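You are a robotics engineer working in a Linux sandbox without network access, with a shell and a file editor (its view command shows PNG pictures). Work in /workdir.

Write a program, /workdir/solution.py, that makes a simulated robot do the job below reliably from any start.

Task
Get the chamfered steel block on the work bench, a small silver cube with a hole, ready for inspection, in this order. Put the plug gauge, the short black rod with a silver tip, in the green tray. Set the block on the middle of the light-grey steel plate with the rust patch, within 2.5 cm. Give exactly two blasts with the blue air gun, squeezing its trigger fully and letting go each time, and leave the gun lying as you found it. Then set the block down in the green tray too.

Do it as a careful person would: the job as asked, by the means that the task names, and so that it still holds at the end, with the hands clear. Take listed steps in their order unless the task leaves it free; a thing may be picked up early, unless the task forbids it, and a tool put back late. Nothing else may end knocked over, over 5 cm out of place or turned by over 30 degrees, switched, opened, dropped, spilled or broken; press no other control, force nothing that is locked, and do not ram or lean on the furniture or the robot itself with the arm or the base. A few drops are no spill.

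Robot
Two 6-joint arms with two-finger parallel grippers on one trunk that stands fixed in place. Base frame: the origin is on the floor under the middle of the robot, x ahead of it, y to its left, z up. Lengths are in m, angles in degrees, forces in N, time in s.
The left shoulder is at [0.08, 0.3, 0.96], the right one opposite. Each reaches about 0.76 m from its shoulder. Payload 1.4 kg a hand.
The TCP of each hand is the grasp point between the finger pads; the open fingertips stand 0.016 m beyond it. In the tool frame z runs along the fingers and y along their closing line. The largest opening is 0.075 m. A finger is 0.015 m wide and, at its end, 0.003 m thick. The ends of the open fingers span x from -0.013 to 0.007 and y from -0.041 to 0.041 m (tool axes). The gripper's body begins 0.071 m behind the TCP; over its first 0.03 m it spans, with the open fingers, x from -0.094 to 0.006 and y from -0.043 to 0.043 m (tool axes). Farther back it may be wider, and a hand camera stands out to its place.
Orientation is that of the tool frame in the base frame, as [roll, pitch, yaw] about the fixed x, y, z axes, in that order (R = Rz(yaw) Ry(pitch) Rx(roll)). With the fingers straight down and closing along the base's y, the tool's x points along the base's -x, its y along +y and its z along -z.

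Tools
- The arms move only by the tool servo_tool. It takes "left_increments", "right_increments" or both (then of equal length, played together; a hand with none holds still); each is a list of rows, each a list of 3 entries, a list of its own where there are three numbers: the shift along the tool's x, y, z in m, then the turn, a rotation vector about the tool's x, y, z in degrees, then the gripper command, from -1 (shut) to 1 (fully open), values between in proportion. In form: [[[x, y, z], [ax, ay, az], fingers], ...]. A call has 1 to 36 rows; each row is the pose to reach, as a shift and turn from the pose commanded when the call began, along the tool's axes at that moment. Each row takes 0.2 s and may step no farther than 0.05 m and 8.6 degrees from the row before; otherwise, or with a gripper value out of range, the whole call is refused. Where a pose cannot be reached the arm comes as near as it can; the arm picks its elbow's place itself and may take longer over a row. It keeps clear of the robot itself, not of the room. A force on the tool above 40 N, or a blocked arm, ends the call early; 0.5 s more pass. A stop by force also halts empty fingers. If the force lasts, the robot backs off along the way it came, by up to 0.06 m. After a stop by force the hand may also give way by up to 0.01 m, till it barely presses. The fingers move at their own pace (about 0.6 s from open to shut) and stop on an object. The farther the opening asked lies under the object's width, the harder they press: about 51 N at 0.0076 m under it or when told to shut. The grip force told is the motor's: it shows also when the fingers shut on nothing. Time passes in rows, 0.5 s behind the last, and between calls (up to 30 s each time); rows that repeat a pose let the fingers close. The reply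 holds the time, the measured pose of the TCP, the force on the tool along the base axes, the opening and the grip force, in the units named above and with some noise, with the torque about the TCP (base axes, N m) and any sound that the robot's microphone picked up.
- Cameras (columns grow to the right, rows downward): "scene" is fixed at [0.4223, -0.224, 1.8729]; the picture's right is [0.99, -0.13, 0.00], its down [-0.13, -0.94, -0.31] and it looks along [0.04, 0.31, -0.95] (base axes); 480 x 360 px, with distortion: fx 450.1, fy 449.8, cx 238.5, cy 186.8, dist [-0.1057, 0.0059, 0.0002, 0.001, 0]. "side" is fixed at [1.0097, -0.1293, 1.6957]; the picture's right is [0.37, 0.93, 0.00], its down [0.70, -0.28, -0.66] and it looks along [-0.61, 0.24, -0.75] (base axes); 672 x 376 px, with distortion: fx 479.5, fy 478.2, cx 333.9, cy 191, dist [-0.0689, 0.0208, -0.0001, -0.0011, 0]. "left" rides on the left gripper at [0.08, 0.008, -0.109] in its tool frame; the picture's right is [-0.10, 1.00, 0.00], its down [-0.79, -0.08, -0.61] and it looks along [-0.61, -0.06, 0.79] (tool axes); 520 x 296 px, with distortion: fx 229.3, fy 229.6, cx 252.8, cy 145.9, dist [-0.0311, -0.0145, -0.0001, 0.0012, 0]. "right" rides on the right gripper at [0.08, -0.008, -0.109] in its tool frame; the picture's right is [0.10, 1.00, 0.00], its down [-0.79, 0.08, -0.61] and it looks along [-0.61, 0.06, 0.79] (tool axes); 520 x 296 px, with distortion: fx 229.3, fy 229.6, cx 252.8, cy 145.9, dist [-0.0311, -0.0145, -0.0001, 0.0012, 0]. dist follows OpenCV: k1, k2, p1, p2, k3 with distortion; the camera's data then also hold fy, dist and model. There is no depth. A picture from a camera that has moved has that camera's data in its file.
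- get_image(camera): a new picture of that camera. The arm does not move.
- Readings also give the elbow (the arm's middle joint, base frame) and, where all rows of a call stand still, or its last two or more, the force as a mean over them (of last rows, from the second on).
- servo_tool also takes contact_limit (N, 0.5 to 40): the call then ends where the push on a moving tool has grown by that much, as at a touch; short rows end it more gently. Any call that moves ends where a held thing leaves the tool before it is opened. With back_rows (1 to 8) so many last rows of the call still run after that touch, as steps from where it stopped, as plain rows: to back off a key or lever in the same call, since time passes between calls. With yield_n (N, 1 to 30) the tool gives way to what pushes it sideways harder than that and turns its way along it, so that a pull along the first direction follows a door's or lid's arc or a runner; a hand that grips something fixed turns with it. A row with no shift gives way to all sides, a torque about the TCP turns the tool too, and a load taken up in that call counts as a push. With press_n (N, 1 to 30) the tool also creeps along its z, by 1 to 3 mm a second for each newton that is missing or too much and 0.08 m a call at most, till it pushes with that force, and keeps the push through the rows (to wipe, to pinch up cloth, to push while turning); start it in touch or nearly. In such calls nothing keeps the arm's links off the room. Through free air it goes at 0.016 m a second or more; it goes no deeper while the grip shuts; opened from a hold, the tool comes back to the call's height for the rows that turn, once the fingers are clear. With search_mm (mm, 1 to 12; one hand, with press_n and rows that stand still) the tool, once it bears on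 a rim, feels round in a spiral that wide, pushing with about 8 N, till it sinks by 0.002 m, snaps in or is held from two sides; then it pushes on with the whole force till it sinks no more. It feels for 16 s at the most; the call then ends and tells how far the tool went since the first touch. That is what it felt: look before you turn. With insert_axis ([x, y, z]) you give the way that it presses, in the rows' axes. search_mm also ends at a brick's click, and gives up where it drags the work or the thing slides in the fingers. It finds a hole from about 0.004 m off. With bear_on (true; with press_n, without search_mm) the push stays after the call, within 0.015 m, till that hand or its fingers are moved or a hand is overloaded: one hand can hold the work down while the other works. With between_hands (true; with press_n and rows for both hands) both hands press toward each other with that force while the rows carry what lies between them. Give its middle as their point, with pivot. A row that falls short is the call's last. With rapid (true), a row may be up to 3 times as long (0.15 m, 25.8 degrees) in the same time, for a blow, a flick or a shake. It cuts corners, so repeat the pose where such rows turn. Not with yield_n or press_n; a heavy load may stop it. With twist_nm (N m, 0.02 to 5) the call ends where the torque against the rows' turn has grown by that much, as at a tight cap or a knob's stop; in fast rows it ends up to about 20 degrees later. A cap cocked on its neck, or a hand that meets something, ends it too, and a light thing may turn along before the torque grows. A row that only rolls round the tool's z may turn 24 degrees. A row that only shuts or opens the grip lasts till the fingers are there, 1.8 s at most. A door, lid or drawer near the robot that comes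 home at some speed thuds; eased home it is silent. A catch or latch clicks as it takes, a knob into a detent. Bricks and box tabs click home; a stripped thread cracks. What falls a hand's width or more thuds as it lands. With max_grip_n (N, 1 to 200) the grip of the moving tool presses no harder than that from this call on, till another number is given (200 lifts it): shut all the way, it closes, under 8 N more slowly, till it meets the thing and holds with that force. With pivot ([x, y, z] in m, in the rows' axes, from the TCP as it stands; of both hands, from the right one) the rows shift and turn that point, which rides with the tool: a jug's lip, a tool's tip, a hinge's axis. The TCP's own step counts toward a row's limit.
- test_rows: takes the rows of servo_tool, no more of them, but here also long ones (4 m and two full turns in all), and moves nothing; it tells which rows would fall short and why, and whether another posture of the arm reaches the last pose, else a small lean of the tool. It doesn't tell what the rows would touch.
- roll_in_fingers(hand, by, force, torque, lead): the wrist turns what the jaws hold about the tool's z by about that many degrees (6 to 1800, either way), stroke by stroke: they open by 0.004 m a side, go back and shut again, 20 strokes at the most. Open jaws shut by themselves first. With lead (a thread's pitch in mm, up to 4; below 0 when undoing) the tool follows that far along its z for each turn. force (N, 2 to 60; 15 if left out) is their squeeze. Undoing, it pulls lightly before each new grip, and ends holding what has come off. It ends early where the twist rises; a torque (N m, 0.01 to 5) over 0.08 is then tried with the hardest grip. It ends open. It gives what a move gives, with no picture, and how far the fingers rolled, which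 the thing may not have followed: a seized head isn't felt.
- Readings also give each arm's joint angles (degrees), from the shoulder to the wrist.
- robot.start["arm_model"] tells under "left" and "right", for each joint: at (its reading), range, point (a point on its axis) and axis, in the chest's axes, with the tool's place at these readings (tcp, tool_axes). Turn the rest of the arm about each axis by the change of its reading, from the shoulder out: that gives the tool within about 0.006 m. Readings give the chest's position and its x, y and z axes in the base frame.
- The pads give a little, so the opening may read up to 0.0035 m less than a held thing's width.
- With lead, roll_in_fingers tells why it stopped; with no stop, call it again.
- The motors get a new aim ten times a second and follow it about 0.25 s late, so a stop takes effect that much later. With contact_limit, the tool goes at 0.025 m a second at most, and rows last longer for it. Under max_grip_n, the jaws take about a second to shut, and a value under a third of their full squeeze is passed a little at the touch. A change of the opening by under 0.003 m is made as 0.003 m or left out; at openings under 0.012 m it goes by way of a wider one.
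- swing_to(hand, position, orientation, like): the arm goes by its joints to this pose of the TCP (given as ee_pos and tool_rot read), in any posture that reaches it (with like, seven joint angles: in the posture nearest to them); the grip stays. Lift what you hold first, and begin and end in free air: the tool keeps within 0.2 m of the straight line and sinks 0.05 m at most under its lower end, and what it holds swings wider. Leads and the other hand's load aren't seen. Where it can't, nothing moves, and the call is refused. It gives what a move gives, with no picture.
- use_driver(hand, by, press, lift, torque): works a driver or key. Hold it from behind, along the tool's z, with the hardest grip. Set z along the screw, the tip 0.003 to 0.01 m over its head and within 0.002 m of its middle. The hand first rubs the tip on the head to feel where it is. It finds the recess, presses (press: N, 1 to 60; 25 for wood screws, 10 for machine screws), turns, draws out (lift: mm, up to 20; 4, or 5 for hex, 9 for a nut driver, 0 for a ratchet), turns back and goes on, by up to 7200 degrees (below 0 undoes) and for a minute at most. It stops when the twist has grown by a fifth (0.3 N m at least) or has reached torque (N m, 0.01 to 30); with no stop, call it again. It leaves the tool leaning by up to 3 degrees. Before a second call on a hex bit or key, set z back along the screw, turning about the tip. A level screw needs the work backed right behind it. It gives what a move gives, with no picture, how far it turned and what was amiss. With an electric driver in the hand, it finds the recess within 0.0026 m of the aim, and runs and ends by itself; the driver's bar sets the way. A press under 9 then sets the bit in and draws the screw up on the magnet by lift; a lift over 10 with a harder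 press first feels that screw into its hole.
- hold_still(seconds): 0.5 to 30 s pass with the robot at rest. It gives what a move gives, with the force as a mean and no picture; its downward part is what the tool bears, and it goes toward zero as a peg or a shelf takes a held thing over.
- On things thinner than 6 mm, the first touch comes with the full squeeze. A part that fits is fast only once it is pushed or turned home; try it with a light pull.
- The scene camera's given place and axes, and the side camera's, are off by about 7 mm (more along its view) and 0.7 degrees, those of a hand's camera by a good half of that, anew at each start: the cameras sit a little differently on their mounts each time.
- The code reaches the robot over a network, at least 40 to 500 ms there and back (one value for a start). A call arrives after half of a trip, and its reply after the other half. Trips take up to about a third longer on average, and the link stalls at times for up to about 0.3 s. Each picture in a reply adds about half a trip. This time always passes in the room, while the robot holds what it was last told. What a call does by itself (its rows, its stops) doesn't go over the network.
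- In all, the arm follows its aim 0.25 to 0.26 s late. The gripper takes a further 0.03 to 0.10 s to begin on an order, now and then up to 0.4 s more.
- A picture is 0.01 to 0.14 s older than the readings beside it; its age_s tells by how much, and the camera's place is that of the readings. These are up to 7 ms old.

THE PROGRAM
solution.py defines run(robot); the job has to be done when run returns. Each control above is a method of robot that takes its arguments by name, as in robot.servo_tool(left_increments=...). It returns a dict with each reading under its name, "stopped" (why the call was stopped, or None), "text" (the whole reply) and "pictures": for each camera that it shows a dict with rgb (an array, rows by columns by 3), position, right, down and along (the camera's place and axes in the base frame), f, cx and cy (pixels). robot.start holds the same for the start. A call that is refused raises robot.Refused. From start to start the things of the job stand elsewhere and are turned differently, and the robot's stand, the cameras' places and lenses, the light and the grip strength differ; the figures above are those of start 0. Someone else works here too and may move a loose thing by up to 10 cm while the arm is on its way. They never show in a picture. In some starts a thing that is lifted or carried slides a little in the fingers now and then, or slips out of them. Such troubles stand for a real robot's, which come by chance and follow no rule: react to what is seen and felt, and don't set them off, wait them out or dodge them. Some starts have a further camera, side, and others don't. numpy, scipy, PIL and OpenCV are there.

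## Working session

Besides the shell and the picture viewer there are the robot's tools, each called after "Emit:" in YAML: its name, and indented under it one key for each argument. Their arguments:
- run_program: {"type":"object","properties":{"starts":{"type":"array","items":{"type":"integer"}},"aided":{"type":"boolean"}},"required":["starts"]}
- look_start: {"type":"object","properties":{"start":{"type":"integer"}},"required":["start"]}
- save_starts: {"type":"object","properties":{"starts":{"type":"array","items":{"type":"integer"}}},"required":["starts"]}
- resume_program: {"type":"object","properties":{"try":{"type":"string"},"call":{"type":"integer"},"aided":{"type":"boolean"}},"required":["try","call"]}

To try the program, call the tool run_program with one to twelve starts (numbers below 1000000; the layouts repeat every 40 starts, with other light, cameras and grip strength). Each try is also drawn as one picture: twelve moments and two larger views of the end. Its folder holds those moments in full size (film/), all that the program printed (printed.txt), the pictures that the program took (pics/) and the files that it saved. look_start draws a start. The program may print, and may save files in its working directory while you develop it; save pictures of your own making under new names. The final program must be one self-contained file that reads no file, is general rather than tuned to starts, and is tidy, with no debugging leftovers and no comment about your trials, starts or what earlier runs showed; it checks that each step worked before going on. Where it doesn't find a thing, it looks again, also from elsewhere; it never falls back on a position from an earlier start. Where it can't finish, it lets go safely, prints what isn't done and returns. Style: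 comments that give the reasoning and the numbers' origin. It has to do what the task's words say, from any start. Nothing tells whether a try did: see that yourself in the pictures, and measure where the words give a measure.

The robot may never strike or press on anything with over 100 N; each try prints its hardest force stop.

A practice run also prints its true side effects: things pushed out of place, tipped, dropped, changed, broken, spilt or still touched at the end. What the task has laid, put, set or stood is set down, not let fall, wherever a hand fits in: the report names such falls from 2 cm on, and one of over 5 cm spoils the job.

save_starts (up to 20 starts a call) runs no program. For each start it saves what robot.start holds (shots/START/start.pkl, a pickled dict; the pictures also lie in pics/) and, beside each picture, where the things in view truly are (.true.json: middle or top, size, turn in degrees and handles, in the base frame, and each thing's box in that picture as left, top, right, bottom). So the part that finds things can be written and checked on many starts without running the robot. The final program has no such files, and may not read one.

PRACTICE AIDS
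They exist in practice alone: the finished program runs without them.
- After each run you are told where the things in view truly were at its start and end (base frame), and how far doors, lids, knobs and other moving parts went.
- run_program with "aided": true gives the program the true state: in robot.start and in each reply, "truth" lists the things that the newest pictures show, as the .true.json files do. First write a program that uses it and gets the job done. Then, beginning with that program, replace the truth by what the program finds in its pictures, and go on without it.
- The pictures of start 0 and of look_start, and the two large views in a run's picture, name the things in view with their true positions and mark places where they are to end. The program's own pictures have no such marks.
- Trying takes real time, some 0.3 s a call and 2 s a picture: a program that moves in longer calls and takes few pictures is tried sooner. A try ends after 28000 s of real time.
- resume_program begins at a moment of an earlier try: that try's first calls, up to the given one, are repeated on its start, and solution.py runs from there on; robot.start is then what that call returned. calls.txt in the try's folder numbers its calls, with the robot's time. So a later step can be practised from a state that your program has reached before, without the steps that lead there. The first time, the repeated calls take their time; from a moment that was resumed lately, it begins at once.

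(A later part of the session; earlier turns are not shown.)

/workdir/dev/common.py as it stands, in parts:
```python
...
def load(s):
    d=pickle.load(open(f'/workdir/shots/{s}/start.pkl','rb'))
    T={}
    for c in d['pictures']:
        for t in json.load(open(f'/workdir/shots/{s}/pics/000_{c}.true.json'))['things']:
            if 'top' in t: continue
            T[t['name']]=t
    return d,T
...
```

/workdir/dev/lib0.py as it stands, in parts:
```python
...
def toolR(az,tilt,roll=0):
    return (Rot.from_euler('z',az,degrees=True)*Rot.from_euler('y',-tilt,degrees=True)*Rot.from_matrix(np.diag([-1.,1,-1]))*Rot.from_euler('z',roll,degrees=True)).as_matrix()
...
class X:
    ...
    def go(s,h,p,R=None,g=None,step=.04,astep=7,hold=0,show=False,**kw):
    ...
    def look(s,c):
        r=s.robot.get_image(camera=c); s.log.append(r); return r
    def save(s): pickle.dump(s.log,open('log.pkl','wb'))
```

```bash
cd /workdir/runs/004_start0; ls . pics; cat calls.txt | cut -c1-200; cut -c1-400 printed.txt | head -120
```

```text
.:
calls.txt
film
film.png
log.pkl
pics
printed.txt
solution.py

pics:
000_left.json
000_left.png
000_right.json
000_right.png
000_scene.json
000_scene.png
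000_side.json
000_side.png
002_right.json
002_right.png
004_right.json
004_right.png
005_scene.json
005_scene.png
007_right.json
007_right.png
008_scene.json
008_scene.png
009_side.json
009_side.png
011_right.json
011_right.png
012_scene.json
012_scene.png
013_side.json
013_side.png
016_right.json
016_right.png
017_scene.json
017_scene.png
018_side.json
018_side.png
1 1.4 s servo_tool
2 1.6 s get_image
3 3.6 s servo_tool
4 3.8 s get_image
5 4.1 s get_image
6 5.7 s servo_tool
7 6.0 s get_image
8 6.3 s get_image
9 6.6 s get_image
10 8.6 s servo_tool
11 8.8 s get_image
12 9.1 s get_image
13 9.4 s get_image
14 10.6 s servo_tool
15 11.9 s servo_tool
16 12.1 s get_image
17 12.4 s get_image
18 12.7 s get_image
19 14.6 s hold_still
20 14.9 s test_rows
t 1.4 right cmd [ 0.3068 -0.302   1.0345] err [-0.0024  0.0002 -0.0017] [-0.   0.   0.1] F [-6.6, -0.7, -5.2] op 0.075 0.0 q [-0.3, 4.3, 0.0, 88.0, 87.4, 90.1, -0.3] None []
t: 1.4
left_ee_pos: [0.3033, 0.2998, 0.8902]
left_tool_rot: [-179.5, -0.3, 180.0]
left_wrist_force: [-0.1, -0.3, -0.2]
left_moment: [-0.03, -0.01, 0.0]
left_opening: 0.075
left_grip_force: 0.0
left_joint angles: [-0.2, 7.3, 0.0, 117.7, 55.3, 89.5, -0.2]
left_elbow: [0.1142, 0.2999, 1.222]
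right_ee_pos: [0.3044, -0.3018, 1.0328]
right_tool_rot: [-179.9, 0.3, -180.0]
right_wrist_force: [-6.6, -0.7, -5.2]
right_moment: [0.0, -0.06, 0.01]
right_opening: 0.075
right_grip_force: 0.0
right_joint angles: [-0.3, 4.3, 0.0, 88.0, 87.4, 90.1, -0.3]
right_elbow: [0.1001, -0.3, 1.2231]
right joints allow a turn about the tool's z of: [120.0, -120.0]
chest position: [-0.0002, -0.0, 0.96]
chest axes: [[1.0, 0.0, 0.0], [0.0, 1.0, 0.0], [0.0, 0.0, 1.0]]
dict_keys(['stopped', 'text', 'taken', 'truth', 'pictures'])
taken
t 3.6 right cmd [ 0.5  -0.25  1.1 ] err [-0.0008 -0.0042  0.0031] [-0.  -0.3 -0.7] F [-7.3, -1.4, -6.2] op 0.075 0.1 q [5.6, 29.9, 0.0, 39.1, 80.8, 88.2, -3.3] None []
t 5.7 right cmd [ 0.56 -0.15  1.05] err [-0.0002 -0.0002  0.0027] [-0.2  0.1 -0. ] F [-2.7, -1.4, 0.3] op 0.075 0.1 q [17.0, 26.6, 0.0, 63.9, 44.7, 91.5, 1.4] None []
t 8.6 right cmd [ 0.72 -0.08  1.03] err [-0.0007 -0.0038  0.0068] [ 0.1 -0.3 -0.6] F [4.7, 0.6, 1.5] op 0.075 0.1 q [18.3, 49.4, 0.0, 52.4, 2.9, 90.9, 0.3] None []
t 10.6 right cmd [ 0.75 -0.02  1.03] err [-0.0121 -0.0207  0.0228] [ 0.9 -2.5 -0.4] F [-8.6, -3.3, -1.4] op 0.075 0.0 q [21.3, 65.7, 0.0, 20.0, 16.6, 91.6, 0.4] None []
t 11.9 right cmd [ 0.75 -0.02  0.92] err [-0.0096 -0.019   0.0887] [-0.2  0.5 -0.3] F [13.1, 4.7, 1.8] op 0.075 0.1 q [21.3, 66.1, 0.0, 26.6, 12.8, 91.6, 0.4] stopped in row 1 (right hand): the force on the tool changed by as much as was asked; the commanded pose now lies on the row's line, as far along as the tool got []
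t: 11.9
left_ee_pos: [0.3033, 0.2998, 0.8902]
left_tool_rot: [-179.5, -0.3, 180.0]
left_wrist_force: [0.2, 0.1, 0.4]
left_moment: [-0.02, 0.0, -0.02]
left_opening: 0.075
left_grip_force: 0.1
left_joint angles: [-0.2, 7.3, 0.0, 117.7, 55.3, 89.5, -0.2]
left_elbow: [0.1142, 0.2999, 1.222]
right_ee_pos: [0.7404, -0.039, 1.0087]
right_tool_rot: [-179.8, 74.5, -160.1]
right_wrist_force: [13.1, 4.7, 1.8]
right_moment: [-0.14, 0.48, 0.09]
right_opening: 0.075
right_grip_force: 0.1
right_joint angles: [21.3, 66.1, 0.0, 26.6, 12.8, 91.6, 0.4]
right_elbow: [0.304, -0.205, 1.067]
right joints allow a turn about the tool's z of: [110.0, -110.0]
chest position: [-0.0002, -0.0, 0.96]
chest axes: [[1.0, 0.0, 0.0], [0.0, 1.0, 0.0], [0.0, 0.0, 1.0]]
stopped in row 1 (right hand): the force on the tool changed by as much as was asked; the commanded pose now lies on the row's line, as far along as the tool got
t: 14.6
left_ee_pos: [0.3033, 0.2998, 0.8902]
left_tool_rot: [-179.5, -0.3, 180.0]
left_wrist_force: [-0.7, 0.0, -0.5]
left_mean force: [0.14, 0.1, 0.01]
left_moment: [-0.01, 0.01, 0.01]
left_opening: 0.075
left_grip_force: 0.1
left_joint angles: [-0.2, 7.3, 0.0, 117.7, 55.3, 89.5, -0.2]
left_elbow: [0.1142, 0.2999, 1.222]
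right_ee_pos: [0.7398, -0.0407, 1.0094]
right_tool_rot: [-179.4, 74.8, -160.1]
right_wrist_force: [9.0, 4.1, 1.9]
right_mean force: [10.1, 3.48, 2.11]
right_moment: [-0.09, 0.26, 0.09]
right_opening: 0.075
right_grip_force: 0.1
right_joint angles: [21.3, 64.7, 0.0, 29.5, 11.0, 92.0, 0.4]
right_elbow: [0.3009, -0.206, 1.073]
chest position: [-0.0002, -0.0, 0.96]
chest axes: [[1.0, 0.0, 0.0], [0.0, 1.0, 0.0], [0.0, 0.0, 1.0]]
{'stopped': None, 'text': 'right hand would fall short: row 1 (row 1: the arm is stretched; short by 0.091 m and 0.0 degrees; no clear posture reaches the last pose from here)', 'right hand would fall short': 'row 1 (row 1: the arm is stretched; short by 0.091 m and 0.0 degrees; no clear posture reaches the last pose from here)', 'truth': [{'name': 'plug gauge', 'centre': [0.51, 0.0, 0.925], 'size
```

View /workdir/runs/004_start0/film.png

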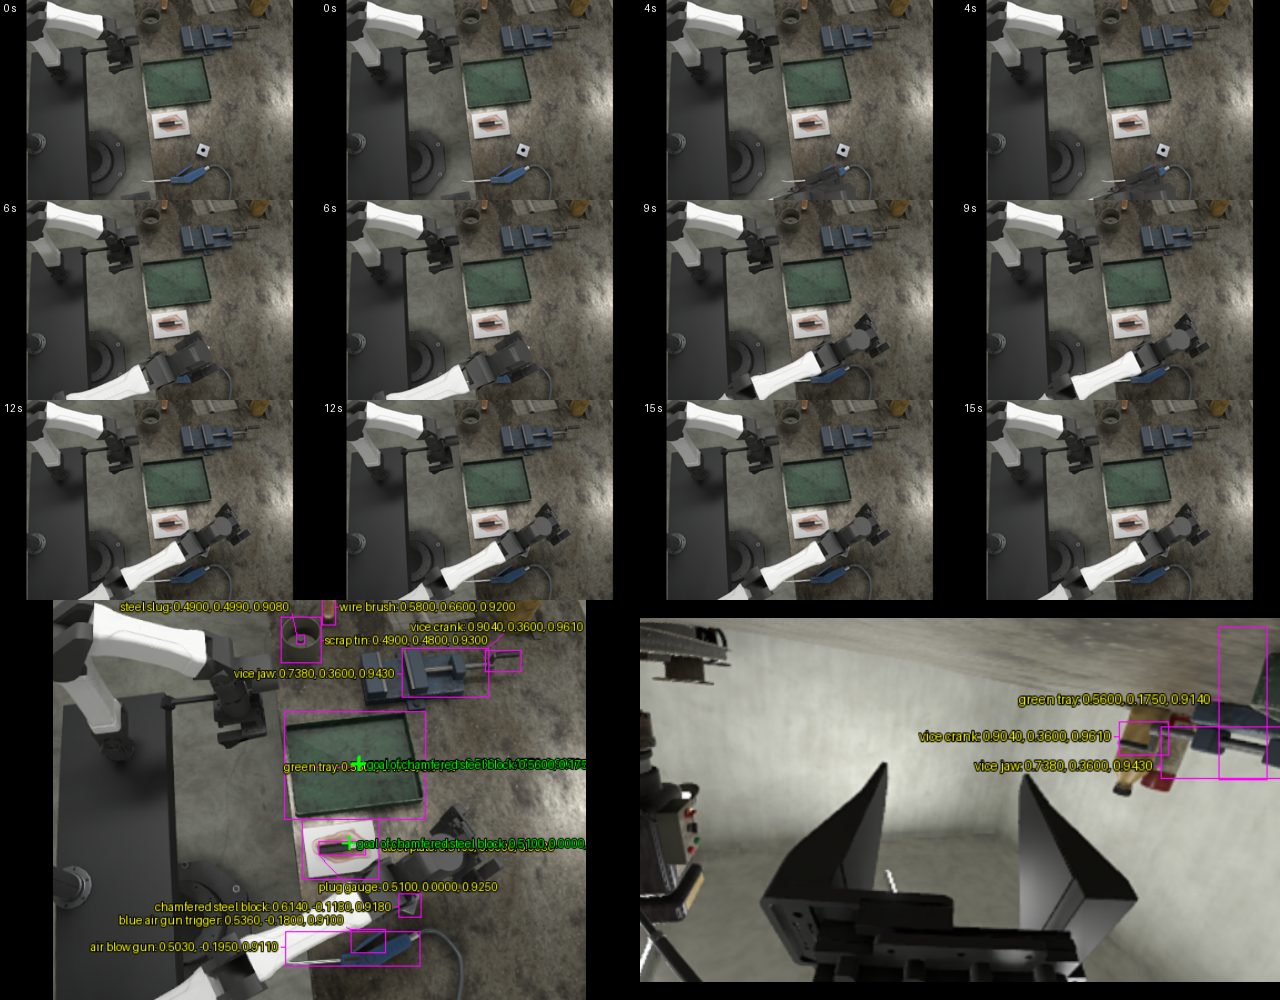

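```bash
cd /workdir/runs/004_start0; python3 -c "
from PIL import Image
import numpy as np
a=[np.array(Image.open(f'pics/{n}_right.png').convert('RGB')) for n in ['002','004','007','011']]
top=np.vstack([np.hstack(a[:2]),np.hstack(a[2:])])
Image.fromarray(top).resize((1560,888),Image.LANCZOS).save('/workdir/dev/o.png')
b=[Image.open(f'pics/{n}_side.png').convert('RGB').crop((30,80,430,376)).resize((800,592),Image.LANCZOS) for n in ['000','009','013','018']]
b=[np.array(i) for i in b]
Image.fromarray(np.vstack([np.hstack(b[:2]),np.hstack(b[2:])])).save('/workdir/dev/o2.png')
import pickle
L=pickle.load(open('log.pkl','rb'))
print(L[3]['truth'][:3]); print(L[0].keys())
"; ls film
```

```text
[{'name': 'plug gauge', 'centre': [0.51, 0.0, 0.925], 'size': [0.09, 0.016, 0.018], 'yaw': 180.0, 'tilt': 0, 'foot_top_z': [0.916, 0.934]}, {'name': 'green tray', 'centre': [0.56, 0.175, 0.914], 'size': [0.26, 0.2, 0.028], 'yaw': -180.0, 'tilt': 0, 'foot_top_z': [0.9, 0.928]}, {'name': 'chamfered steel block', 'centre': [0.614, -0.118, 0.918], 'size': [0.042, 0.042, 0.036], 'yaw': -118.0, 'tilt': 0, 'foot_top_z': [0.9, 0.936]}]
dict_keys(['stopped', 'text', 't', 'left_ee_pos', 'left_tool_rot', 'left_wrist_force', 'left_moment', 'left_opening', 'left_grip_force', 'left_joint angles', 'left_elbow', 'right_ee_pos', 'right_tool_rot', 'right_wrist_force', 'right_moment', 'right_opening', 'right_grip_force', 'right_joint angles', 'right_elbow', "right joints allow a turn about the tool's z of", 'chest position', 'chest axes', 'truth', 'pictures'])
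00_0s.png
01_0s.png
02_4s.png
03_4s.png
04_6s.png
05_6s.png
06_9s.png
07_9s.png
08_12s.png
09_12s.png
10_15s.png
11_15s.png
```

View /workdir/dev/o.png

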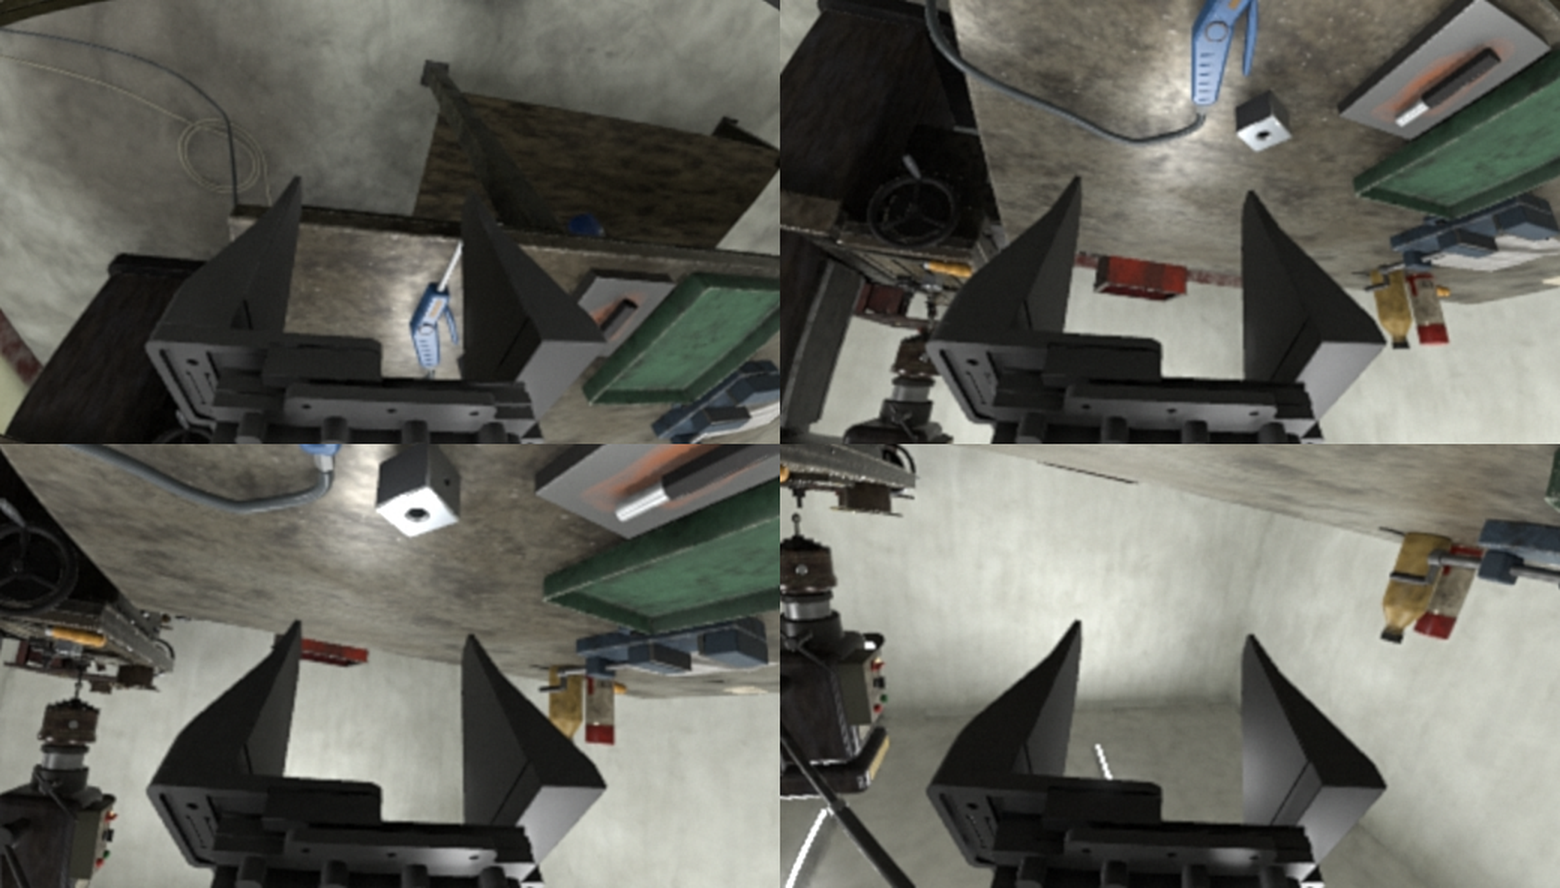

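View /workdir/dev/o2.png

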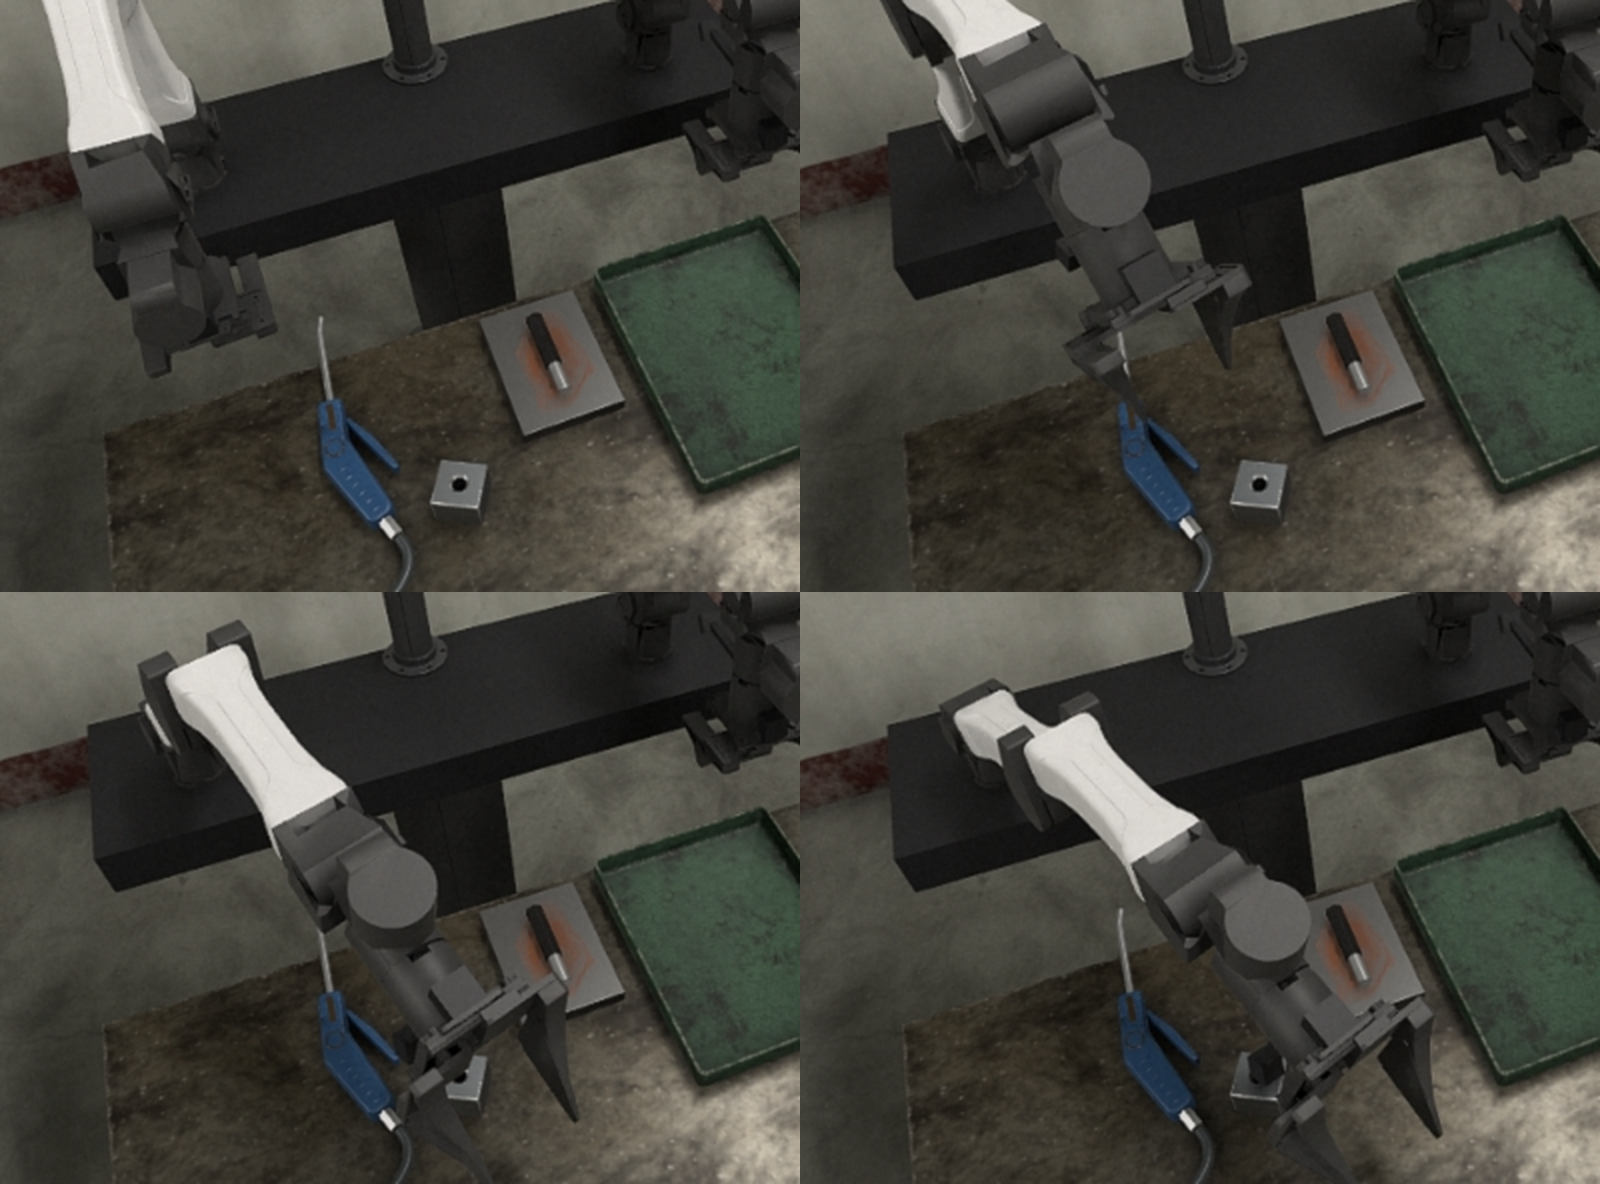

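```bash
cd /workdir; cat dev/lib0.py > solution.py; cat >> solution.py <<'E'
def run(robot):
    x=X(robot)
    for h,sg in (('right',-1),('left',1)):
        p,R=x.cmd[h]
        x.go(h,p+[0,0,.13])
        x.go(h,[.33,sg*.40,1.05],toolR(sg*20,10))
    x.look('scene');x.look('side')
    for h,sg in (('right',-1),('left',1)):
        P=[(.42,-10,1.10,20,0,0),(.50,10,1.08,25,0,0),(.50,30,1.06,25,0,0),(.50,30,1.06,25,-30,0),(.56,25,1.03,35,0,0),(.56,25,1.03,40,25,0),
           (.60,15,1.03,45,0,0),(.62,15,1.01,50,0,0),(.56,25,1.03,35,0,0),(.62,15,1.06,55,0,50),(.64,15,1.03,55,0,100),(.72,15,1.00,70,0,110),(.64,15,1.06,55,0,0),(.64,15,1.03,55,0,-100),(.5,15,1.1,30,0,0)]
        for r,az,z,t,da,ro in P:
            a=np.radians(-sg*az)
            x.go(h,[.06+r*np.cos(a),sg*.3+r*np.sin(a),z],toolR(-sg*(az+da),t,ro))
            r=x.look(h); r['at']=x.r
        x.go(h,[.33,sg*.40,1.05],toolR(sg*20,10))
    x.save()
E
```

```text
(no output)
```

Emit:
run_program:
  starts: [0,29,12]

```text
start 0: the program ran to its end; ended at 83 s after 68 calls; force stops 0; side effects: none; picture: runs/005_start0/film.png
truly, at the start (base frame, m): plug gauge middle [0.51, 0.0, 0.925], turned 180.0 degrees; green tray middle [0.56, 0.175, 0.914], turned -180.0 degrees; chamfered steel block middle [0.614, -0.118, 0.918], turned -118.0 degrees; steel plate middle [0.51, 0.0, 0.908], turned -90.0 degrees; blue air gun trigger middle [0.536, -0.18, 0.91], turned to -0.0 degrees (shut 0.0, open 14.0); green tray top [0.56, 0.175, 0.902], turned 179.0 degrees; air blow gun middle [0.503, -0.195, 0.911], turned -4.0 degrees; scrap tin middle [0.49, 0.48, 0.93], turned -180.0 degrees; steel slug middle [0.49, 0.499, 0.908], turned -180.0 degrees; wire brush middle [0.58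, 0.66, 0.92], turned -100.0 degrees; vice jaw middle [0.738, 0.36, 0.943], slid to 0.0 (shut -0.03, open 0.052)
truly, at the end (base frame, m): plug gauge middle [0.51, 0.0, 0.925], turned 180.0 degrees; green tray middle [0.56, 0.175, 0.914], turned -180.0 degrees; chamfered steel block middle [0.614, -0.119, 0.918], turned -119.0 degrees; steel plate middle [0.51, 0.0, 0.908], turned -90.0 degrees; blue air gun trigger middle [0.541, -0.178, 0.91], turned to -0.0 degrees (shut 0.0, open 14.0); green tray top [0.56, 0.175, 0.902], turned 179.0 degrees; scrap tin middle [0.49, 0.48, 0.93], turned -180.0 degrees; steel slug middle [0.49, 0.499, 0.908], turned -180.0 degrees; air blow gun middle [0.507, -0.191, 0.911], turned -7.0 degrees; wire brush middle [0.58, 0.66, 0.92], turned -100.0 degrees
truly, parts that move: blue air gun trigger turns from 0 (shut) to 14 (open) degrees: -0 at the start, -0 to -0 on the way, -0 at the end; vice jaw slides from -30 (shut) to 52 (open) mm: 0 at the start, 0 to 0 on the way, 0 at the end; vice crank turns from 0 (shut) to 360 (open) degrees: 0 at the start, 0 to 0 on the way, 0 at the end
482  0.0153 -0.0271] [-0.9  4.5  3.6] F [8.9, -1.6, 5.0] op 0.075 0.0 q [8.6, 40.2, 0.0, 32.1, 86.9, 89.4, 2.6] None []
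t 50.2 left cmd [0.493 0.05  1.06 ] err [-0.0361  0.0111 -0.0146] [-1.2  3.3  3.6] F [-6.3, 2.6, -3.5] op 0.075 0.1 q [30.3, 40.2, 0.0, 34.6, 82.5, 89.1, 4.6] None []
t 52.2 left cmd [0.493 0.05  1.06 ] err [-0.0355  0.0122 -0.0138] [-1.7  2.9 -2.5] F [3.0, -1.7, 3.2] op 0.075 0.1 q [31.6, 44.0, 0.0, 27.1, 88.6, 99.1, 27.9] None []
t 54.2 left cmd [0.5675 0.0633 1.03  ] err [-0.0413  0.0086 -0.0244] [-0.7  3.5 -2.1] F [-0.3, -0.5, -1.5] op 0.075 0.0 q [25.2, 38.8, 0.0, 49.7, 59.4, 87.1, -0.4] None []
t 56.1 left cmd [0.5675 0.0633 1.03  ] err [-0.0378  0.0068 -0.026 ] [-1.2  3.7 -2.3] F [2.7, -2.2, 0.3] op 0.075 0.0 q [21.2, 37.2, 0.0, 54.6, 55.1, 68.7, -23.3] None []
t 58.4 left cmd [0.6396 0.1447 1.03  ] err [-0.0384  0.0039 -0.0237] [-1.   3.4 -3. ] F [-8.2, 2.0, -2.4] op 0.075 0.2 q [14.7, 39.1, 0.0, 53.3, 45.5, 86.4, -1.1] None []
t 59.6 left cmd [0.6589 0.1395 1.01  ] err [-0.0375  0.0033 -0.0226] [-1.4  3.  -2.5] F [-3.3, 0.2, 0.4] op 0.075 0.1 q [14.7, 38.4, 0.0, 61.9, 32.2, 86.5, -0.3] None []
t 61.5 left cmd [0.5675 0.0633 1.03  ] err [-0.0356  0.0086 -0.0228] [-1.5  2.7 -2.3] F [-0.5, 1.2, -3.0] op 0.075 0.1 q [24.7, 39.2, 0.0, 48.9, 58.7, 86.5, -0.7] None []
t 63.8 left cmd [0.6589 0.1395 1.06  ] err [-0.0329  0.0042 -0.0347] [-1.2  3.9 -2. ] F [2.3, 0.1, 1.5] op 0.075 0.0 q [18.6, 33.3, 0.0, 66.6, 28.6, 89.9, -47.3] None []
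t 66.4 left cmd [0.6782 0.1344 1.03  ] err [-0.0344  0.0038 -0.0279] [-1.8  3.3 -2. ] F [1.2, 0.7, -0.2] op 0.075 0.1 q [19.8, 32.5, 0.0, 79.9, 15.2, 90.6, -96.2] None []
t 68.1 left cmd [0.7555 0.1137 1.    ] err [-0.0395 -0.0012 -0.02  ] [-1.6  2.6 -2.5] F [0.6, -0.1, 1.4] op 0.075 0.0 q [19.8, 47.6, 0.0, 74.7, -10.2, 91.4, -106.9] None []
t 72.4 left cmd [0.6782 0.1344 1.06  ] err [-0.0318  0.003  -0.0369] [-0.9  3.7 -2.4] F [-3.8, 0.1, -2.8] op 0.075 0.0 q [14.6, 43.3, 0.0, 48.1, 36.9, 86.7, -0.2] None []
t 76.5 left cmd [0.6782 0.1344 1.03  ] err [-0.0343  0.0024 -0.0378] [-0.9  3.9 -2.4] F [-2.3, 1.3, -1.6] op 0.075 0.0 q [9.5, 34.4, 0.0, 79.2, 15.2, 82.7, 96.6] None []
t 80.5 left cmd [0.543  0.1706 1.1   ] err [-0.0308  0.0108 -0.0308] [-1.3  4.8 -2. ] F [6.3, -1.5, 2.4] op 0.075 0.0 q [13.5, 44.8, 0.0, 20.5, 89.2, 86.2, -1.9] None []
t 83.1 left cmd [0.33 0.4  1.05] err [-0.0199  0.0175 -0.0171] [-0.6  1.2 -2.2] F [-2.5, -1.6, -1.2] op 0.075 0.0 q [-24.8, 3.7, 0.0, 87.7, 79.9, 88.7, -6.9] None []

start 29: the program ran to its end; ended at 79 s after 68 calls; force stops 0; side effects: none; picture: runs/005_start29/film.png
truly, at the start (base frame, m): plug gauge middle [0.61, 0.0, 0.925], turned 180.0 degrees; green tray middle [0.647, 0.209, 0.914], turned -23.0 degrees; chamfered steel block middle [0.798, -0.074, 0.918], turned -151.0 degrees; steel plate middle [0.61, 0.0, 0.908], turned -90.0 degrees; blue air gun trigger middle [0.636, -0.18, 0.91], turned to -0.0 degrees (shut 0.0, open 14.0); green tray top [0.647, 0.209, 0.902], turned -24.0 degrees; steel slug middle [0.571, 0.48, 0.908], turned 180.0 degrees; steel slug middle [0.59, 0.461, 0.908], turned 180.0 degrees; air blow gun middle [0.603, -0.195, 0.911], turned -4.0 degrees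; scrap tin middle [0.59, 0.48, 0.93], turned -180.0 degrees; steel slug middle [0.59, 0.499, 0.908], turned -180.0 degrees; steel slug middle [0.609, 0.48, 0.908], turned 180.0 degrees; wire brush middle [0.68, 0.66, 0.92], turned -100.0 degrees; vice jaw middle [0.838, 0.36, 0.943], slid to 0.0 (shut -0.03, open 0.052)
truly, at the end (base frame, m): plug gauge middle [0.61, 0.0, 0.925], turned 180.0 degrees; green tray middle [0.647, 0.209, 0.914], turned -23.0 degrees; chamfered steel block middle [0.798, -0.074, 0.918], turned -151.0 degrees; steel plate middle [0.61, 0.0, 0.908], turned -90.0 degrees; blue air gun trigger middle [0.666, -0.167, 0.91], turned to -0.0 degrees (shut 0.0, open 14.0); green tray top [0.647, 0.209, 0.902], turned -24.0 degrees; steel slug middle [0.571, 0.48, 0.908], turned 180.0 degrees; scrap tin middle [0.59, 0.48, 0.93], turned -180.0 degrees; steel slug middle [0.59, 0.461, 0.908], turned 180.0 degrees; steel slug middle [0.59, 0.499, 0.908], turned -180.0 degrees; steel slug middle [0.609, 0.48, 0.908], turned 180.0 degrees; air blow gun middle [0.63, -0.17, 0.911], turned -24.0 degrees; wire brush middle [0.68, 0.66, 0.92], turned -100.0 degrees
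truly, parts that move: blue air gun trigger turns from 0 (shut) to 14 (open) degrees: -0 at the start, -0 to -0 on the way, -0 at the end; vice jaw slides from -30 (shut) to 52 (open) mm: 0 at the start, 0 to 0 on the way, 0 at the end; vice crank turns from 0 (shut) to 360 (open) degrees: 0 at the start, 0 to 0 on the way, 0 at the end
r [-0.0376  0.0234 -0.0171] [-0.7  1.5  3.9] F [5.8, -1.5, 3.8] op 0.075 0.0 q [7.7, 41.8, 0.0, 27.2, 87.4, 89.7, 1.8] None []
t 47.5 left cmd [0.493 0.05  1.06 ] err [-0.0273  0.0176 -0.0094] [-1.2  1.3  3.6] F [3.4, -1.7, 2.3] op 0.075 0.0 q [29.4, 39.8, 0.0, 34.4, 81.4, 89.7, 3.4] None []
t 49.4 left cmd [0.493 0.05  1.06 ] err [-0.0267  0.0176 -0.0136] [-1.3  1.3  0.6] F [-0.7, 2.1, 0.0] op 0.075 0.1 q [31.1, 44.3, 0.0, 26.7, 87.9, 101.2, 29.9] None []
t 51.1 left cmd [0.5675 0.0633 1.03  ] err [-0.0307  0.0175 -0.0242] [-0.5  2.4  1. ] F [1.4, -1.4, 0.9] op 0.075 0.2 q [24.3, 39.4, 0.0, 49.0, 58.6, 88.9, 1.1] None []
t 52.8 left cmd [0.5675 0.0633 1.03  ] err [-0.0293  0.0171 -0.0279] [-0.3  2.6  1.2] F [7.5, -2.8, 2.5] op 0.075 0.0 q [20.5, 36.6, 0.0, 56.1, 52.9, 71.3, -21.6] None []
t 54.9 left cmd [0.6396 0.1447 1.03  ] err [-0.034   0.017  -0.0215] [-0.6  1.8  0.1] F [-9.6, 1.5, -4.8] op 0.075 0.0 q [13.7, 37.7, 0.0, 55.9, 43.0, 88.3, -0.2] None []
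t 56.0 left cmd [0.6589 0.1395 1.01  ] err [-0.0317  0.0173 -0.0202] [-0.8  1.4  0.6] F [8.4, -2.5, 3.0] op 0.075 0.1 q [13.8, 37.7, 0.0, 63.3, 30.2, 88.9, 0.4] None []
t 57.9 left cmd [0.5675 0.0633 1.03  ] err [-0.0294  0.0174 -0.0181] [-0.9  1.5  0.5] F [-10.9, 4.9, -5.2] op 0.075 0.1 q [24.2, 38.8, 0.0, 48.8, 58.3, 88.6, 0.5] None []
t 60.3 left cmd [0.6589 0.1395 1.06  ] err [-0.0299  0.0169 -0.0299] [-0.6  2.6  1. ] F [11.4, -4.0, 3.4] op 0.075 0.1 q [18.0, 32.7, 0.0, 67.2, 27.5, 92.5, -46.5] None []
t 62.8 left cmd [0.6782 0.1344 1.03  ] err [-0.0297  0.0197 -0.0217] [-1.2  1.8  1. ] F [0.9, 0.0, 0.5] op 0.075 0.0 q [18.9, 32.2, 0.0, 80.1, 14.2, 93.0, -95.8] None []
t 64.3 left cmd [0.7555 0.1137 1.    ] err [-0.0317  0.0167 -0.0178] [-1.3  1.2  0.6] F [-11.8, 3.4, 0.9] op 0.075 0.0 q [18.7, 48.4, 0.0, 73.9, -11.5, 93.4, -107.0] None []
t 68.3 left cmd [0.6782 0.1344 1.06  ] err [-0.0282  0.0188 -0.0362] [-0.3  2.9  0.7] F [-5.5, -0.6, -3.3] op 0.075 0.0 q [13.6, 42.3, 0.0, 50.0, 35.4, 88.9, 0.4] None []
t 72.3 left cmd [0.6782 0.1344 1.03  ] err [-0.0299  0.0176 -0.0329] [-0.4  2.6  0.5] F [9.2, -1.3, 1.4] op 0.075 0.2 q [8.5, 33.4, 0.0, 80.3, 13.8, 84.5, 97.2] None []
t 76.3 left cmd [0.543  0.1706 1.1   ] err [-0.0284  0.0179 -0.0223] [-1.4  1.7  0.9] F [3.4, -1.0, 1.7] op 0.075 0.1 q [13.1, 38.0, 0.0, 31.7, 81.6, 88.0, 0.0] None []
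t 78.9 left cmd [0.33 0.4  1.05] err [-0.0283  0.0153 -0.0175] [-0.9  1.5  0.9] F [5.3, 2.1, 4.7] op 0.075 0.1 q [-25.4, 2.1, 0.0, 89.5, 80.1, 89.1, -4.4] None []

start 12: the program ran to its end; ended at 75 s after 68 calls; force stops 0; side effects: none; picture: runs/005_start12/film.png
truly, at the start (base frame, m): plug gauge middle [0.61, 0.0, 0.925], turned 180.0 degrees; green tray middle [0.66, 0.175, 0.914], turned -180.0 degrees; chamfered steel block middle [0.597, -0.103, 0.918], turned 107.0 degrees; steel plate middle [0.61, 0.0, 0.908], turned -90.0 degrees; blue air gun trigger middle [0.636, -0.18, 0.91], turned to -0.0 degrees (shut 0.0, open 14.0); green tray top [0.66, 0.175, 0.902], turned 179.0 degrees; steel slug middle [0.59, 0.461, 0.908], turned 180.0 degrees; scrap tin middle [0.59, 0.48, 0.93], turned -180.0 degrees; air blow gun middle [0.603, -0.195, 0.911], turned -4.0 degrees; wire brush middle [0.68, 0.66, 0.92], turned -100.0 degrees; vice jaw middle [0.838, 0.36, 0.943], slid to 0.0 (shut -0.03, open 0.052)
truly, at the end (base frame, m): plug gauge middle [0.61, 0.0, 0.925], turned 180.0 degrees; green tray middle [0.66, 0.174, 0.914], turned -180.0 degrees; chamfered steel block middle [0.671, -0.092, 0.918], turned 107.0 degrees; steel plate middle [0.61, 0.0, 0.908], turned -90.0 degrees; blue air gun trigger middle [0.669, -0.181, 0.91], turned to -0.0 degrees (shut 0.0, open 14.0); green tray top [0.66, 0.174, 0.902], turned 179.0 degrees; scrap tin middle [0.59, 0.48, 0.93], turned -180.0 degrees; steel slug middle [0.59, 0.461, 0.908], turned 180.0 degrees; air blow gun middle [0.633, -0.181, 0.911], turned -28.0 degrees; wire brush middle [0.68, 0.66, 0.92], turned -100.0 degrees
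truly, parts that move: blue air gun trigger turns from 0 (shut) to 14 (open) degrees: -0 at the start, -0 to -0 on the way, -0 at the end; vice jaw slides from -30 (shut) to 52 (open) mm: 0 at the start, 0 to 0 on the way, 0 at the end; vice crank turns from 0 (shut) to 360 (open) degrees: 0 at the start, 0 to 0 on the way, 0 at the end
.0147] [-1.5 -0.7  3.6] F [-9.2, 1.9, -4.6] op 0.0751 0.1 q [8.0, 41.9, 0.0, 26.9, 85.3, 89.5, 2.0] None []
t 46.0 left cmd [0.493 0.05  1.06 ] err [-0.0298  0.0185 -0.0125] [-0.8  1.7  3.7] F [-8.2, 5.5, -5.5] op 0.0751 0.0 q [29.5, 38.6, 0.0, 37.1, 80.4, 89.9, 3.5] None []
t 47.8 left cmd [0.493 0.05  1.06 ] err [-0.0204  0.0134 -0.0113] [-2.3 -0.4  0.5] F [-8.1, 5.8, -5.9] op 0.0751 0.0 q [31.2, 44.1, 0.0, 27.1, 85.7, 101.2, 29.9] None []
t 49.4 left cmd [0.5675 0.0633 1.03  ] err [-0.0311  0.0177 -0.018 ] [-0.4  2.   1.1] F [-1.6, 0.4, -0.2] op 0.0751 0.1 q [24.4, 39.3, 0.0, 47.7, 59.6, 89.3, 1.1] None []
t 50.9 left cmd [0.5675 0.0633 1.03  ] err [-0.0293  0.0171 -0.0259] [-0.4  2.6  0.9] F [-4.2, 1.0, -2.5] op 0.0751 0.2 q [20.4, 36.7, 0.0, 55.5, 53.4, 70.9, -21.9] None []
t 52.9 left cmd [0.6396 0.1447 1.03  ] err [-0.0331  0.0177 -0.0166] [-0.9  1.3  0.1] F [5.6, -1.3, 2.9] op 0.0751 0.2 q [13.6, 37.4, 0.0, 55.6, 43.0, 88.2, -0.1] None []
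t 53.8 left cmd [0.6589 0.1395 1.01  ] err [-0.0337  0.019  -0.0216] [-0.8  2.2  0.4] F [-7.6, 1.9, -1.9] op 0.0751 0.1 q [13.6, 37.7, 0.0, 63.3, 31.0, 88.4, 0.3] None []
t 55.3 left cmd [0.5675 0.0633 1.03  ] err [-0.0291  0.0191 -0.0145] [-1.1  1.1  0.7] F [-10.1, 4.6, -4.7] op 0.0751 0.0 q [24.0, 38.4, 0.0, 48.9, 58.3, 88.6, 0.5] None []
t 57.5 left cmd [0.6589 0.1395 1.06  ] err [-0.03    0.0189 -0.0314] [-0.5  2.7  1.1] F [8.3, -3.9, 3.3] op 0.0751 0.0 q [17.8, 32.6, 0.0, 67.7, 27.3, 92.4, -46.7] None []
t 59.9 left cmd [0.6782 0.1344 1.03  ] err [-0.0303  0.0198 -0.0268] [-1.1  2.3  0.9] F [-1.5, 0.9, 0.0] op 0.0751 0.0 q [18.8, 32.5, 0.0, 80.4, 14.1, 92.8, -95.8] None []
t 61.2 left cmd [0.7555 0.1137 1.    ] err [-0.0345  0.0184 -0.0235] [-0.9  2.4  0.6] F [-11.7, 4.5, 0.0] op 0.0751 0.1 q [18.6, 48.2, 0.0, 74.7, -10.7, 93.4, -107.0] None []
t 65.2 left cmd [0.6782 0.1344 1.06  ] err [-0.028   0.0188 -0.0327] [-0.3  2.6  0.6] F [-7.9, 1.7, -3.3] op 0.0751 0.1 q [13.6, 42.1, 0.0, 49.7, 35.6, 88.9, 0.4] None []
t 69.0 left cmd [0.6782 0.1344 1.03  ] err [-0.0298  0.0184 -0.0326] [-0.3  2.6  0.6] F [6.6, -1.9, 1.2] op 0.0751 0.0 q [8.5, 33.4, 0.0, 80.3, 13.9, 84.7, 97.2] None []
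t 72.8 left cmd [0.543  0.1706 1.1   ] err [-0.0285  0.0193 -0.02  ] [-1.1  1.5  1.1] F [6.9, -2.7, 4.4] op 0.0751 0.0 q [13.0, 38.3, 0.0, 30.5, 82.4, 88.3, -0.1] None []
t 75.1 left cmd [0.33 0.4  1.05] err [-0.0305  0.0165 -0.0172] [-0.8  1.6  1. ] F [2.2, -0.4, 1.0] op 0.0751 0.0 q [-25.7, 1.9, 0.0, 89.6, 80.2, 89.1, -4.7] None []
```

```bash
cd /workdir; head -22 runs/005_start29/printed.txt | cut -c1-260; cat > dev/reg.py <<'E'
import numpy as np, cv2
from scipy.spatial.transform import Rotation as Rot
from scipy.optimize import least_squares
BENCH=0.9
class View:
    def __init__(s,p):
        s.rgb=p['rgb']; s.pos=np.array(p['position'],float)
        s.R=Rot.from_matrix(np.array([p['right'],p['down'],p['along']]).T).as_matrix()
        s.K=np.array([[p['f'],0,p['cx']],[0,p.get('fy',p['f']),p['cy']],[0,0,1]]); s.dist=np.array(p.get('dist',np.zeros(5)),float)
        s.mask=np.full(s.rgb.shape[:2],255,np.uint8)
    def project(s,X):
        c=(np.asarray(X,float)-s.pos)@s.R
        z=np.maximum(c[...,2],1e-3); x=np.clip(c[...,0]/z,-1.6,1.6); y=np.clip(c[...,1]/z,-1.6,1.6)
        k1,k2,p1,p2,k3=s.dist; r2=x*x+y*y; rc=np.minimum(r2,2.2)
        g=1+rc*(k1+rc*(k2+rc*k3))
        return np.stack([s.K[0,0]*(x*g+2*p1*x*y+p2*(r2+2*x*x))+s.K[0,2], s.K[1,1]*(y*g+p1*(r2+2*y*y)+2*p2*x*y)+s.K[1,2]],-1)
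    def sample(s,X,img=None):
        uv=s.project(X).astype(np.float32)
        return cv2.remap(s.rgb if img is None else img,uv[...,0],uv[...,1],cv2.INTER_LINEAR), cv2.remap(s.mask,uv[...,0],uv[...,1],cv2.INTER_NEAREST)>0
def grid(x0,x1,y0,y1,res,z):
    x=np.arange(x0,x1,res);y=np.arange(y0,y1,res)
    return np.stack([x[:,None]+0*y,y+0*x[:,None],np.full((len(x),len(y)),z)],-1)
E
cat > dev/r1.py <<'E'
from reg import *
import pickle,sys
from PIL import Image
L=pickle.load(open(f'/workdir/runs/005_start{sys.argv[1]}/log.pkl','rb'))
P=[(c,p,r) for r in L for c,p in r['pictures'].items()]
sc=View(P[0][1]); G=grid(.4,1.1,-.45,.35,.002,.9)
ims=[sc.sample(G)[0]]+[View(p).sample(G)[0] for c,p,r in P[2:13]]
Image.fromarray(np.vstack([np.hstack([i[::-1,::-1] for i in ims[k:k+4]]) for k in (0,4,8)])).save('o.png')
E
cd dev; python3 r1.py 29
```

```text
t 1.4 right cmd [ 0.3985 -0.2975  1.0142] err [ 0.0004 -0.0002 -0.0025] [-0.1 -1.  -0. ] F [-4.4, 0.2, -2.9] op 0.075 0.1 q [0.3, 24.8, 0.0, 66.7, 87.1, 89.7, -0.3] None []
t 2.9 right cmd [ 0.33 -0.4   1.05] err [ 0.0005  0.0017 -0.0055] [-0.   0.2  0.3] F [3.8, -1.0, 3.1] op 0.075 0.0 q [-19.9, 5.9, 0.0, 82.6, 81.7, 90.0, -0.2] None []
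t 4.3 left cmd [0.3975 0.3002 1.0158] err [-0.0018  0.0005 -0.008 ] [ 0.   0.4 -0. ] F [-5.8, 0.0, -4.0] op 0.075 0.0 q [-0.3, 25.4, 0.0, 67.0, 87.8, 89.6, -0.3] None []
t 5.8 left cmd [0.33 0.4  1.05] err [ 0.0016  0.0001 -0.0065] [-0.   0.1  0. ] F [4.4, 1.1, 2.8] op 0.075 0.1 q [-20.2, 6.0, 0.0, 82.7, 81.4, 90.0, -0.2] None []
t 7.7 right cmd [ 0.4736 -0.3729  1.1   ] err [-0.0332 -0.0082 -0.0153] [ 0.4  0.2 -2.9] F [-8.3, 0.8, -8.2] op 0.075 0.1 q [-12.1, 24.9, 0.0, 48.9, 86.5, 89.9, 0.8] None []
t 9.7 right cmd [ 0.5524 -0.2132  1.08  ] err [-0.011  -0.0075 -0.0088] [ 1.7 -5.  -2.8] F [-7.9, -2.0, -5.6] op 0.075 0.1 q [9.2, 43.3, 0.0, 24.2, 82.2, 90.1, 2.1] None []
t 11.5 right cmd [ 0.493 -0.05   1.06 ] err [-0.0243 -0.0058 -0.0139] [ 0.8  1.1 -2.5] F [-8.8, -4.9, -6.1] op 0.075 0.0 q [30.6, 43.3, 0.0, 29.2, 83.1, 90.2, 3.3] None []
t 13.2 right cmd [ 0.493 -0.05   1.06 ] err [-0.0057  0.0052 -0.0104] [ 3.6 -3.5  7. ] F [0.9, -0.5, -2.5] op 0.075 0.1 q [31.8, 46.5, 0.0, 23.6, 82.2, 98.8, 23.4] None []
t 14.9 right cmd [ 0.5675 -0.0633  1.03  ] err [-0.0274  0.0033 -0.0151] [1.  1.  6.2] F [2.1, 2.1, 2.9] op 0.075 0.0 q [25.5, 42.9, 0.0, 41.3, 61.4, 85.7, -3.9] None []
t 16.6 right cmd [ 0.5675 -0.0633  1.03  ] err [-0.0272  0.0031 -0.0249] [0.7 2.  6.3] F [2.5, 1.9, -0.4] op 0.075 0.2 q [21.7, 41.5, 0.0, 47.2, 58.1, 67.5, -27.0] None []
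t 18.7 right cmd [ 0.6396 -0.1447  1.03  ] err [-0.0216  0.0111 -0.0214] [0.5 1.5 7.2] F [-6.1, -2.5, -2.7] op 0.075 0.0 q [15.4, 44.6, 0.0, 44.3, 47.6, 84.5, -4.2] None []
t 19.8 right cmd [ 0.6589 -0.1395  1.01  ] err [-0.0196  0.0138 -0.0282] [0.6 2.4 6.7] F [8.5, 2.3, 2.3] op 0.075 0.1 q [15.5, 45.0, 0.0, 52.2, 35.2, 84.5, -3.2] None []
t 21.7 right cmd [ 0.5675 -0.0633  1.03  ] err [-0.0246  0.0015 -0.017 ] [1.5 1.  6.3] F [-11.3, -6.1, -6.7] op 0.075 0.1 q [25.1, 42.9, 0.0, 41.8, 60.7, 85.0, -4.1] None []
t 24.4 right cmd [ 0.6589 -0.1395  1.06  ] err [-0.0184  0.0132 -0.0293] [0.4 2.4 6.8] F [3.6, 1.2, -0.4] op 0.075 0.1 q [11.3, 39.5, 0.0, 56.5, 31.7, 80.9, 44.5] None []
t 26.8 right cmd [ 0.6782 -0.1344  1.03  ] err [-0.0183  0.0157 -0.0301] [0.5 2.2 6.7] F [10.0, 1.6, 1.0] op 0.075 0.0 q [10.3, 39.3, 0.0, 70.6, 17.7, 80.2, 94.0] None []
t 28.3 right cmd [ 0.7555 -0.1137  1.    ] err [-0.0216  0.0201 -0.0022] [ 0.5 -1.1  6.4] F [-15.1, -3.0, 2.5] op 0.0748 0.0 q [11.4, 53.7, 0.0, 62.7, -7.3, 80.5, 106.9] None []
t 32.4 right cmd [ 0.6782 -0.1344  1.06  ] err [-0.0156  0.0137 -0.0333] [1.1 2.3 6.4] F [12.3, 3.5, 4.0] op 0.075 0.1 q [15.2, 50.7, 0.0, 34.9, 41.5, 84.0, -2.4] None []
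t 36.3 right cmd [ 0.6782 -0.1344  1.03  ] err [-0.017   0.0131 -0.0316] [0.7 2.8 6.2] F [7.3, 2.2, 2.0] op 0.075 0.1 q [20.0, 37.1, 0.0, 73.7, 16.6, 88.1, -99.5] None []
t 39.8 right cmd [ 0.543  -0.1706  1.1   ] err [ 0.0105  0.0085 -0.0304] [-10.1  -6.3  20.2] F [-4.6, -1.6, -1.7] op 0.075 0.0 q [17.5, 47.6, 0.0, 18.4, 80.6, 90.4, -21.1] None []
t 42.3 right cmd [ 0.33 -0.4   1.05] err [ 0.109  -0.0578  0.0023] [-10.4  -7.5  19.7] F [-0.4, 0.4, 2.2] op 0.075 0.0 q [-19.7, 23.8, 0.0, 59.2, 76.0, 91.7, -20.6] None []
t 43.7 left cmd [0.4736 0.3729 1.1   ] err [-0.0384  0.0089 -0.0184] [-0.5  1.9  2.5] F [-5.9, -0.1, -3.7] op 0.075 0.0 q [-12.3, 25.2, 0.0, 48.9, 87.9, 89.9, 0.1] None []
t 45.6 left cmd [0.5524 0.2132 1.08  ] err [-0.0376  0.0234 -0.0171] [-0.7  1.5  3.9] F [5.8, -1.5, 3.8] op 0.075 0.0 q [7.7, 41.8, 0.0, 27.2, 87.4, 89.7, 1.8] None []
```

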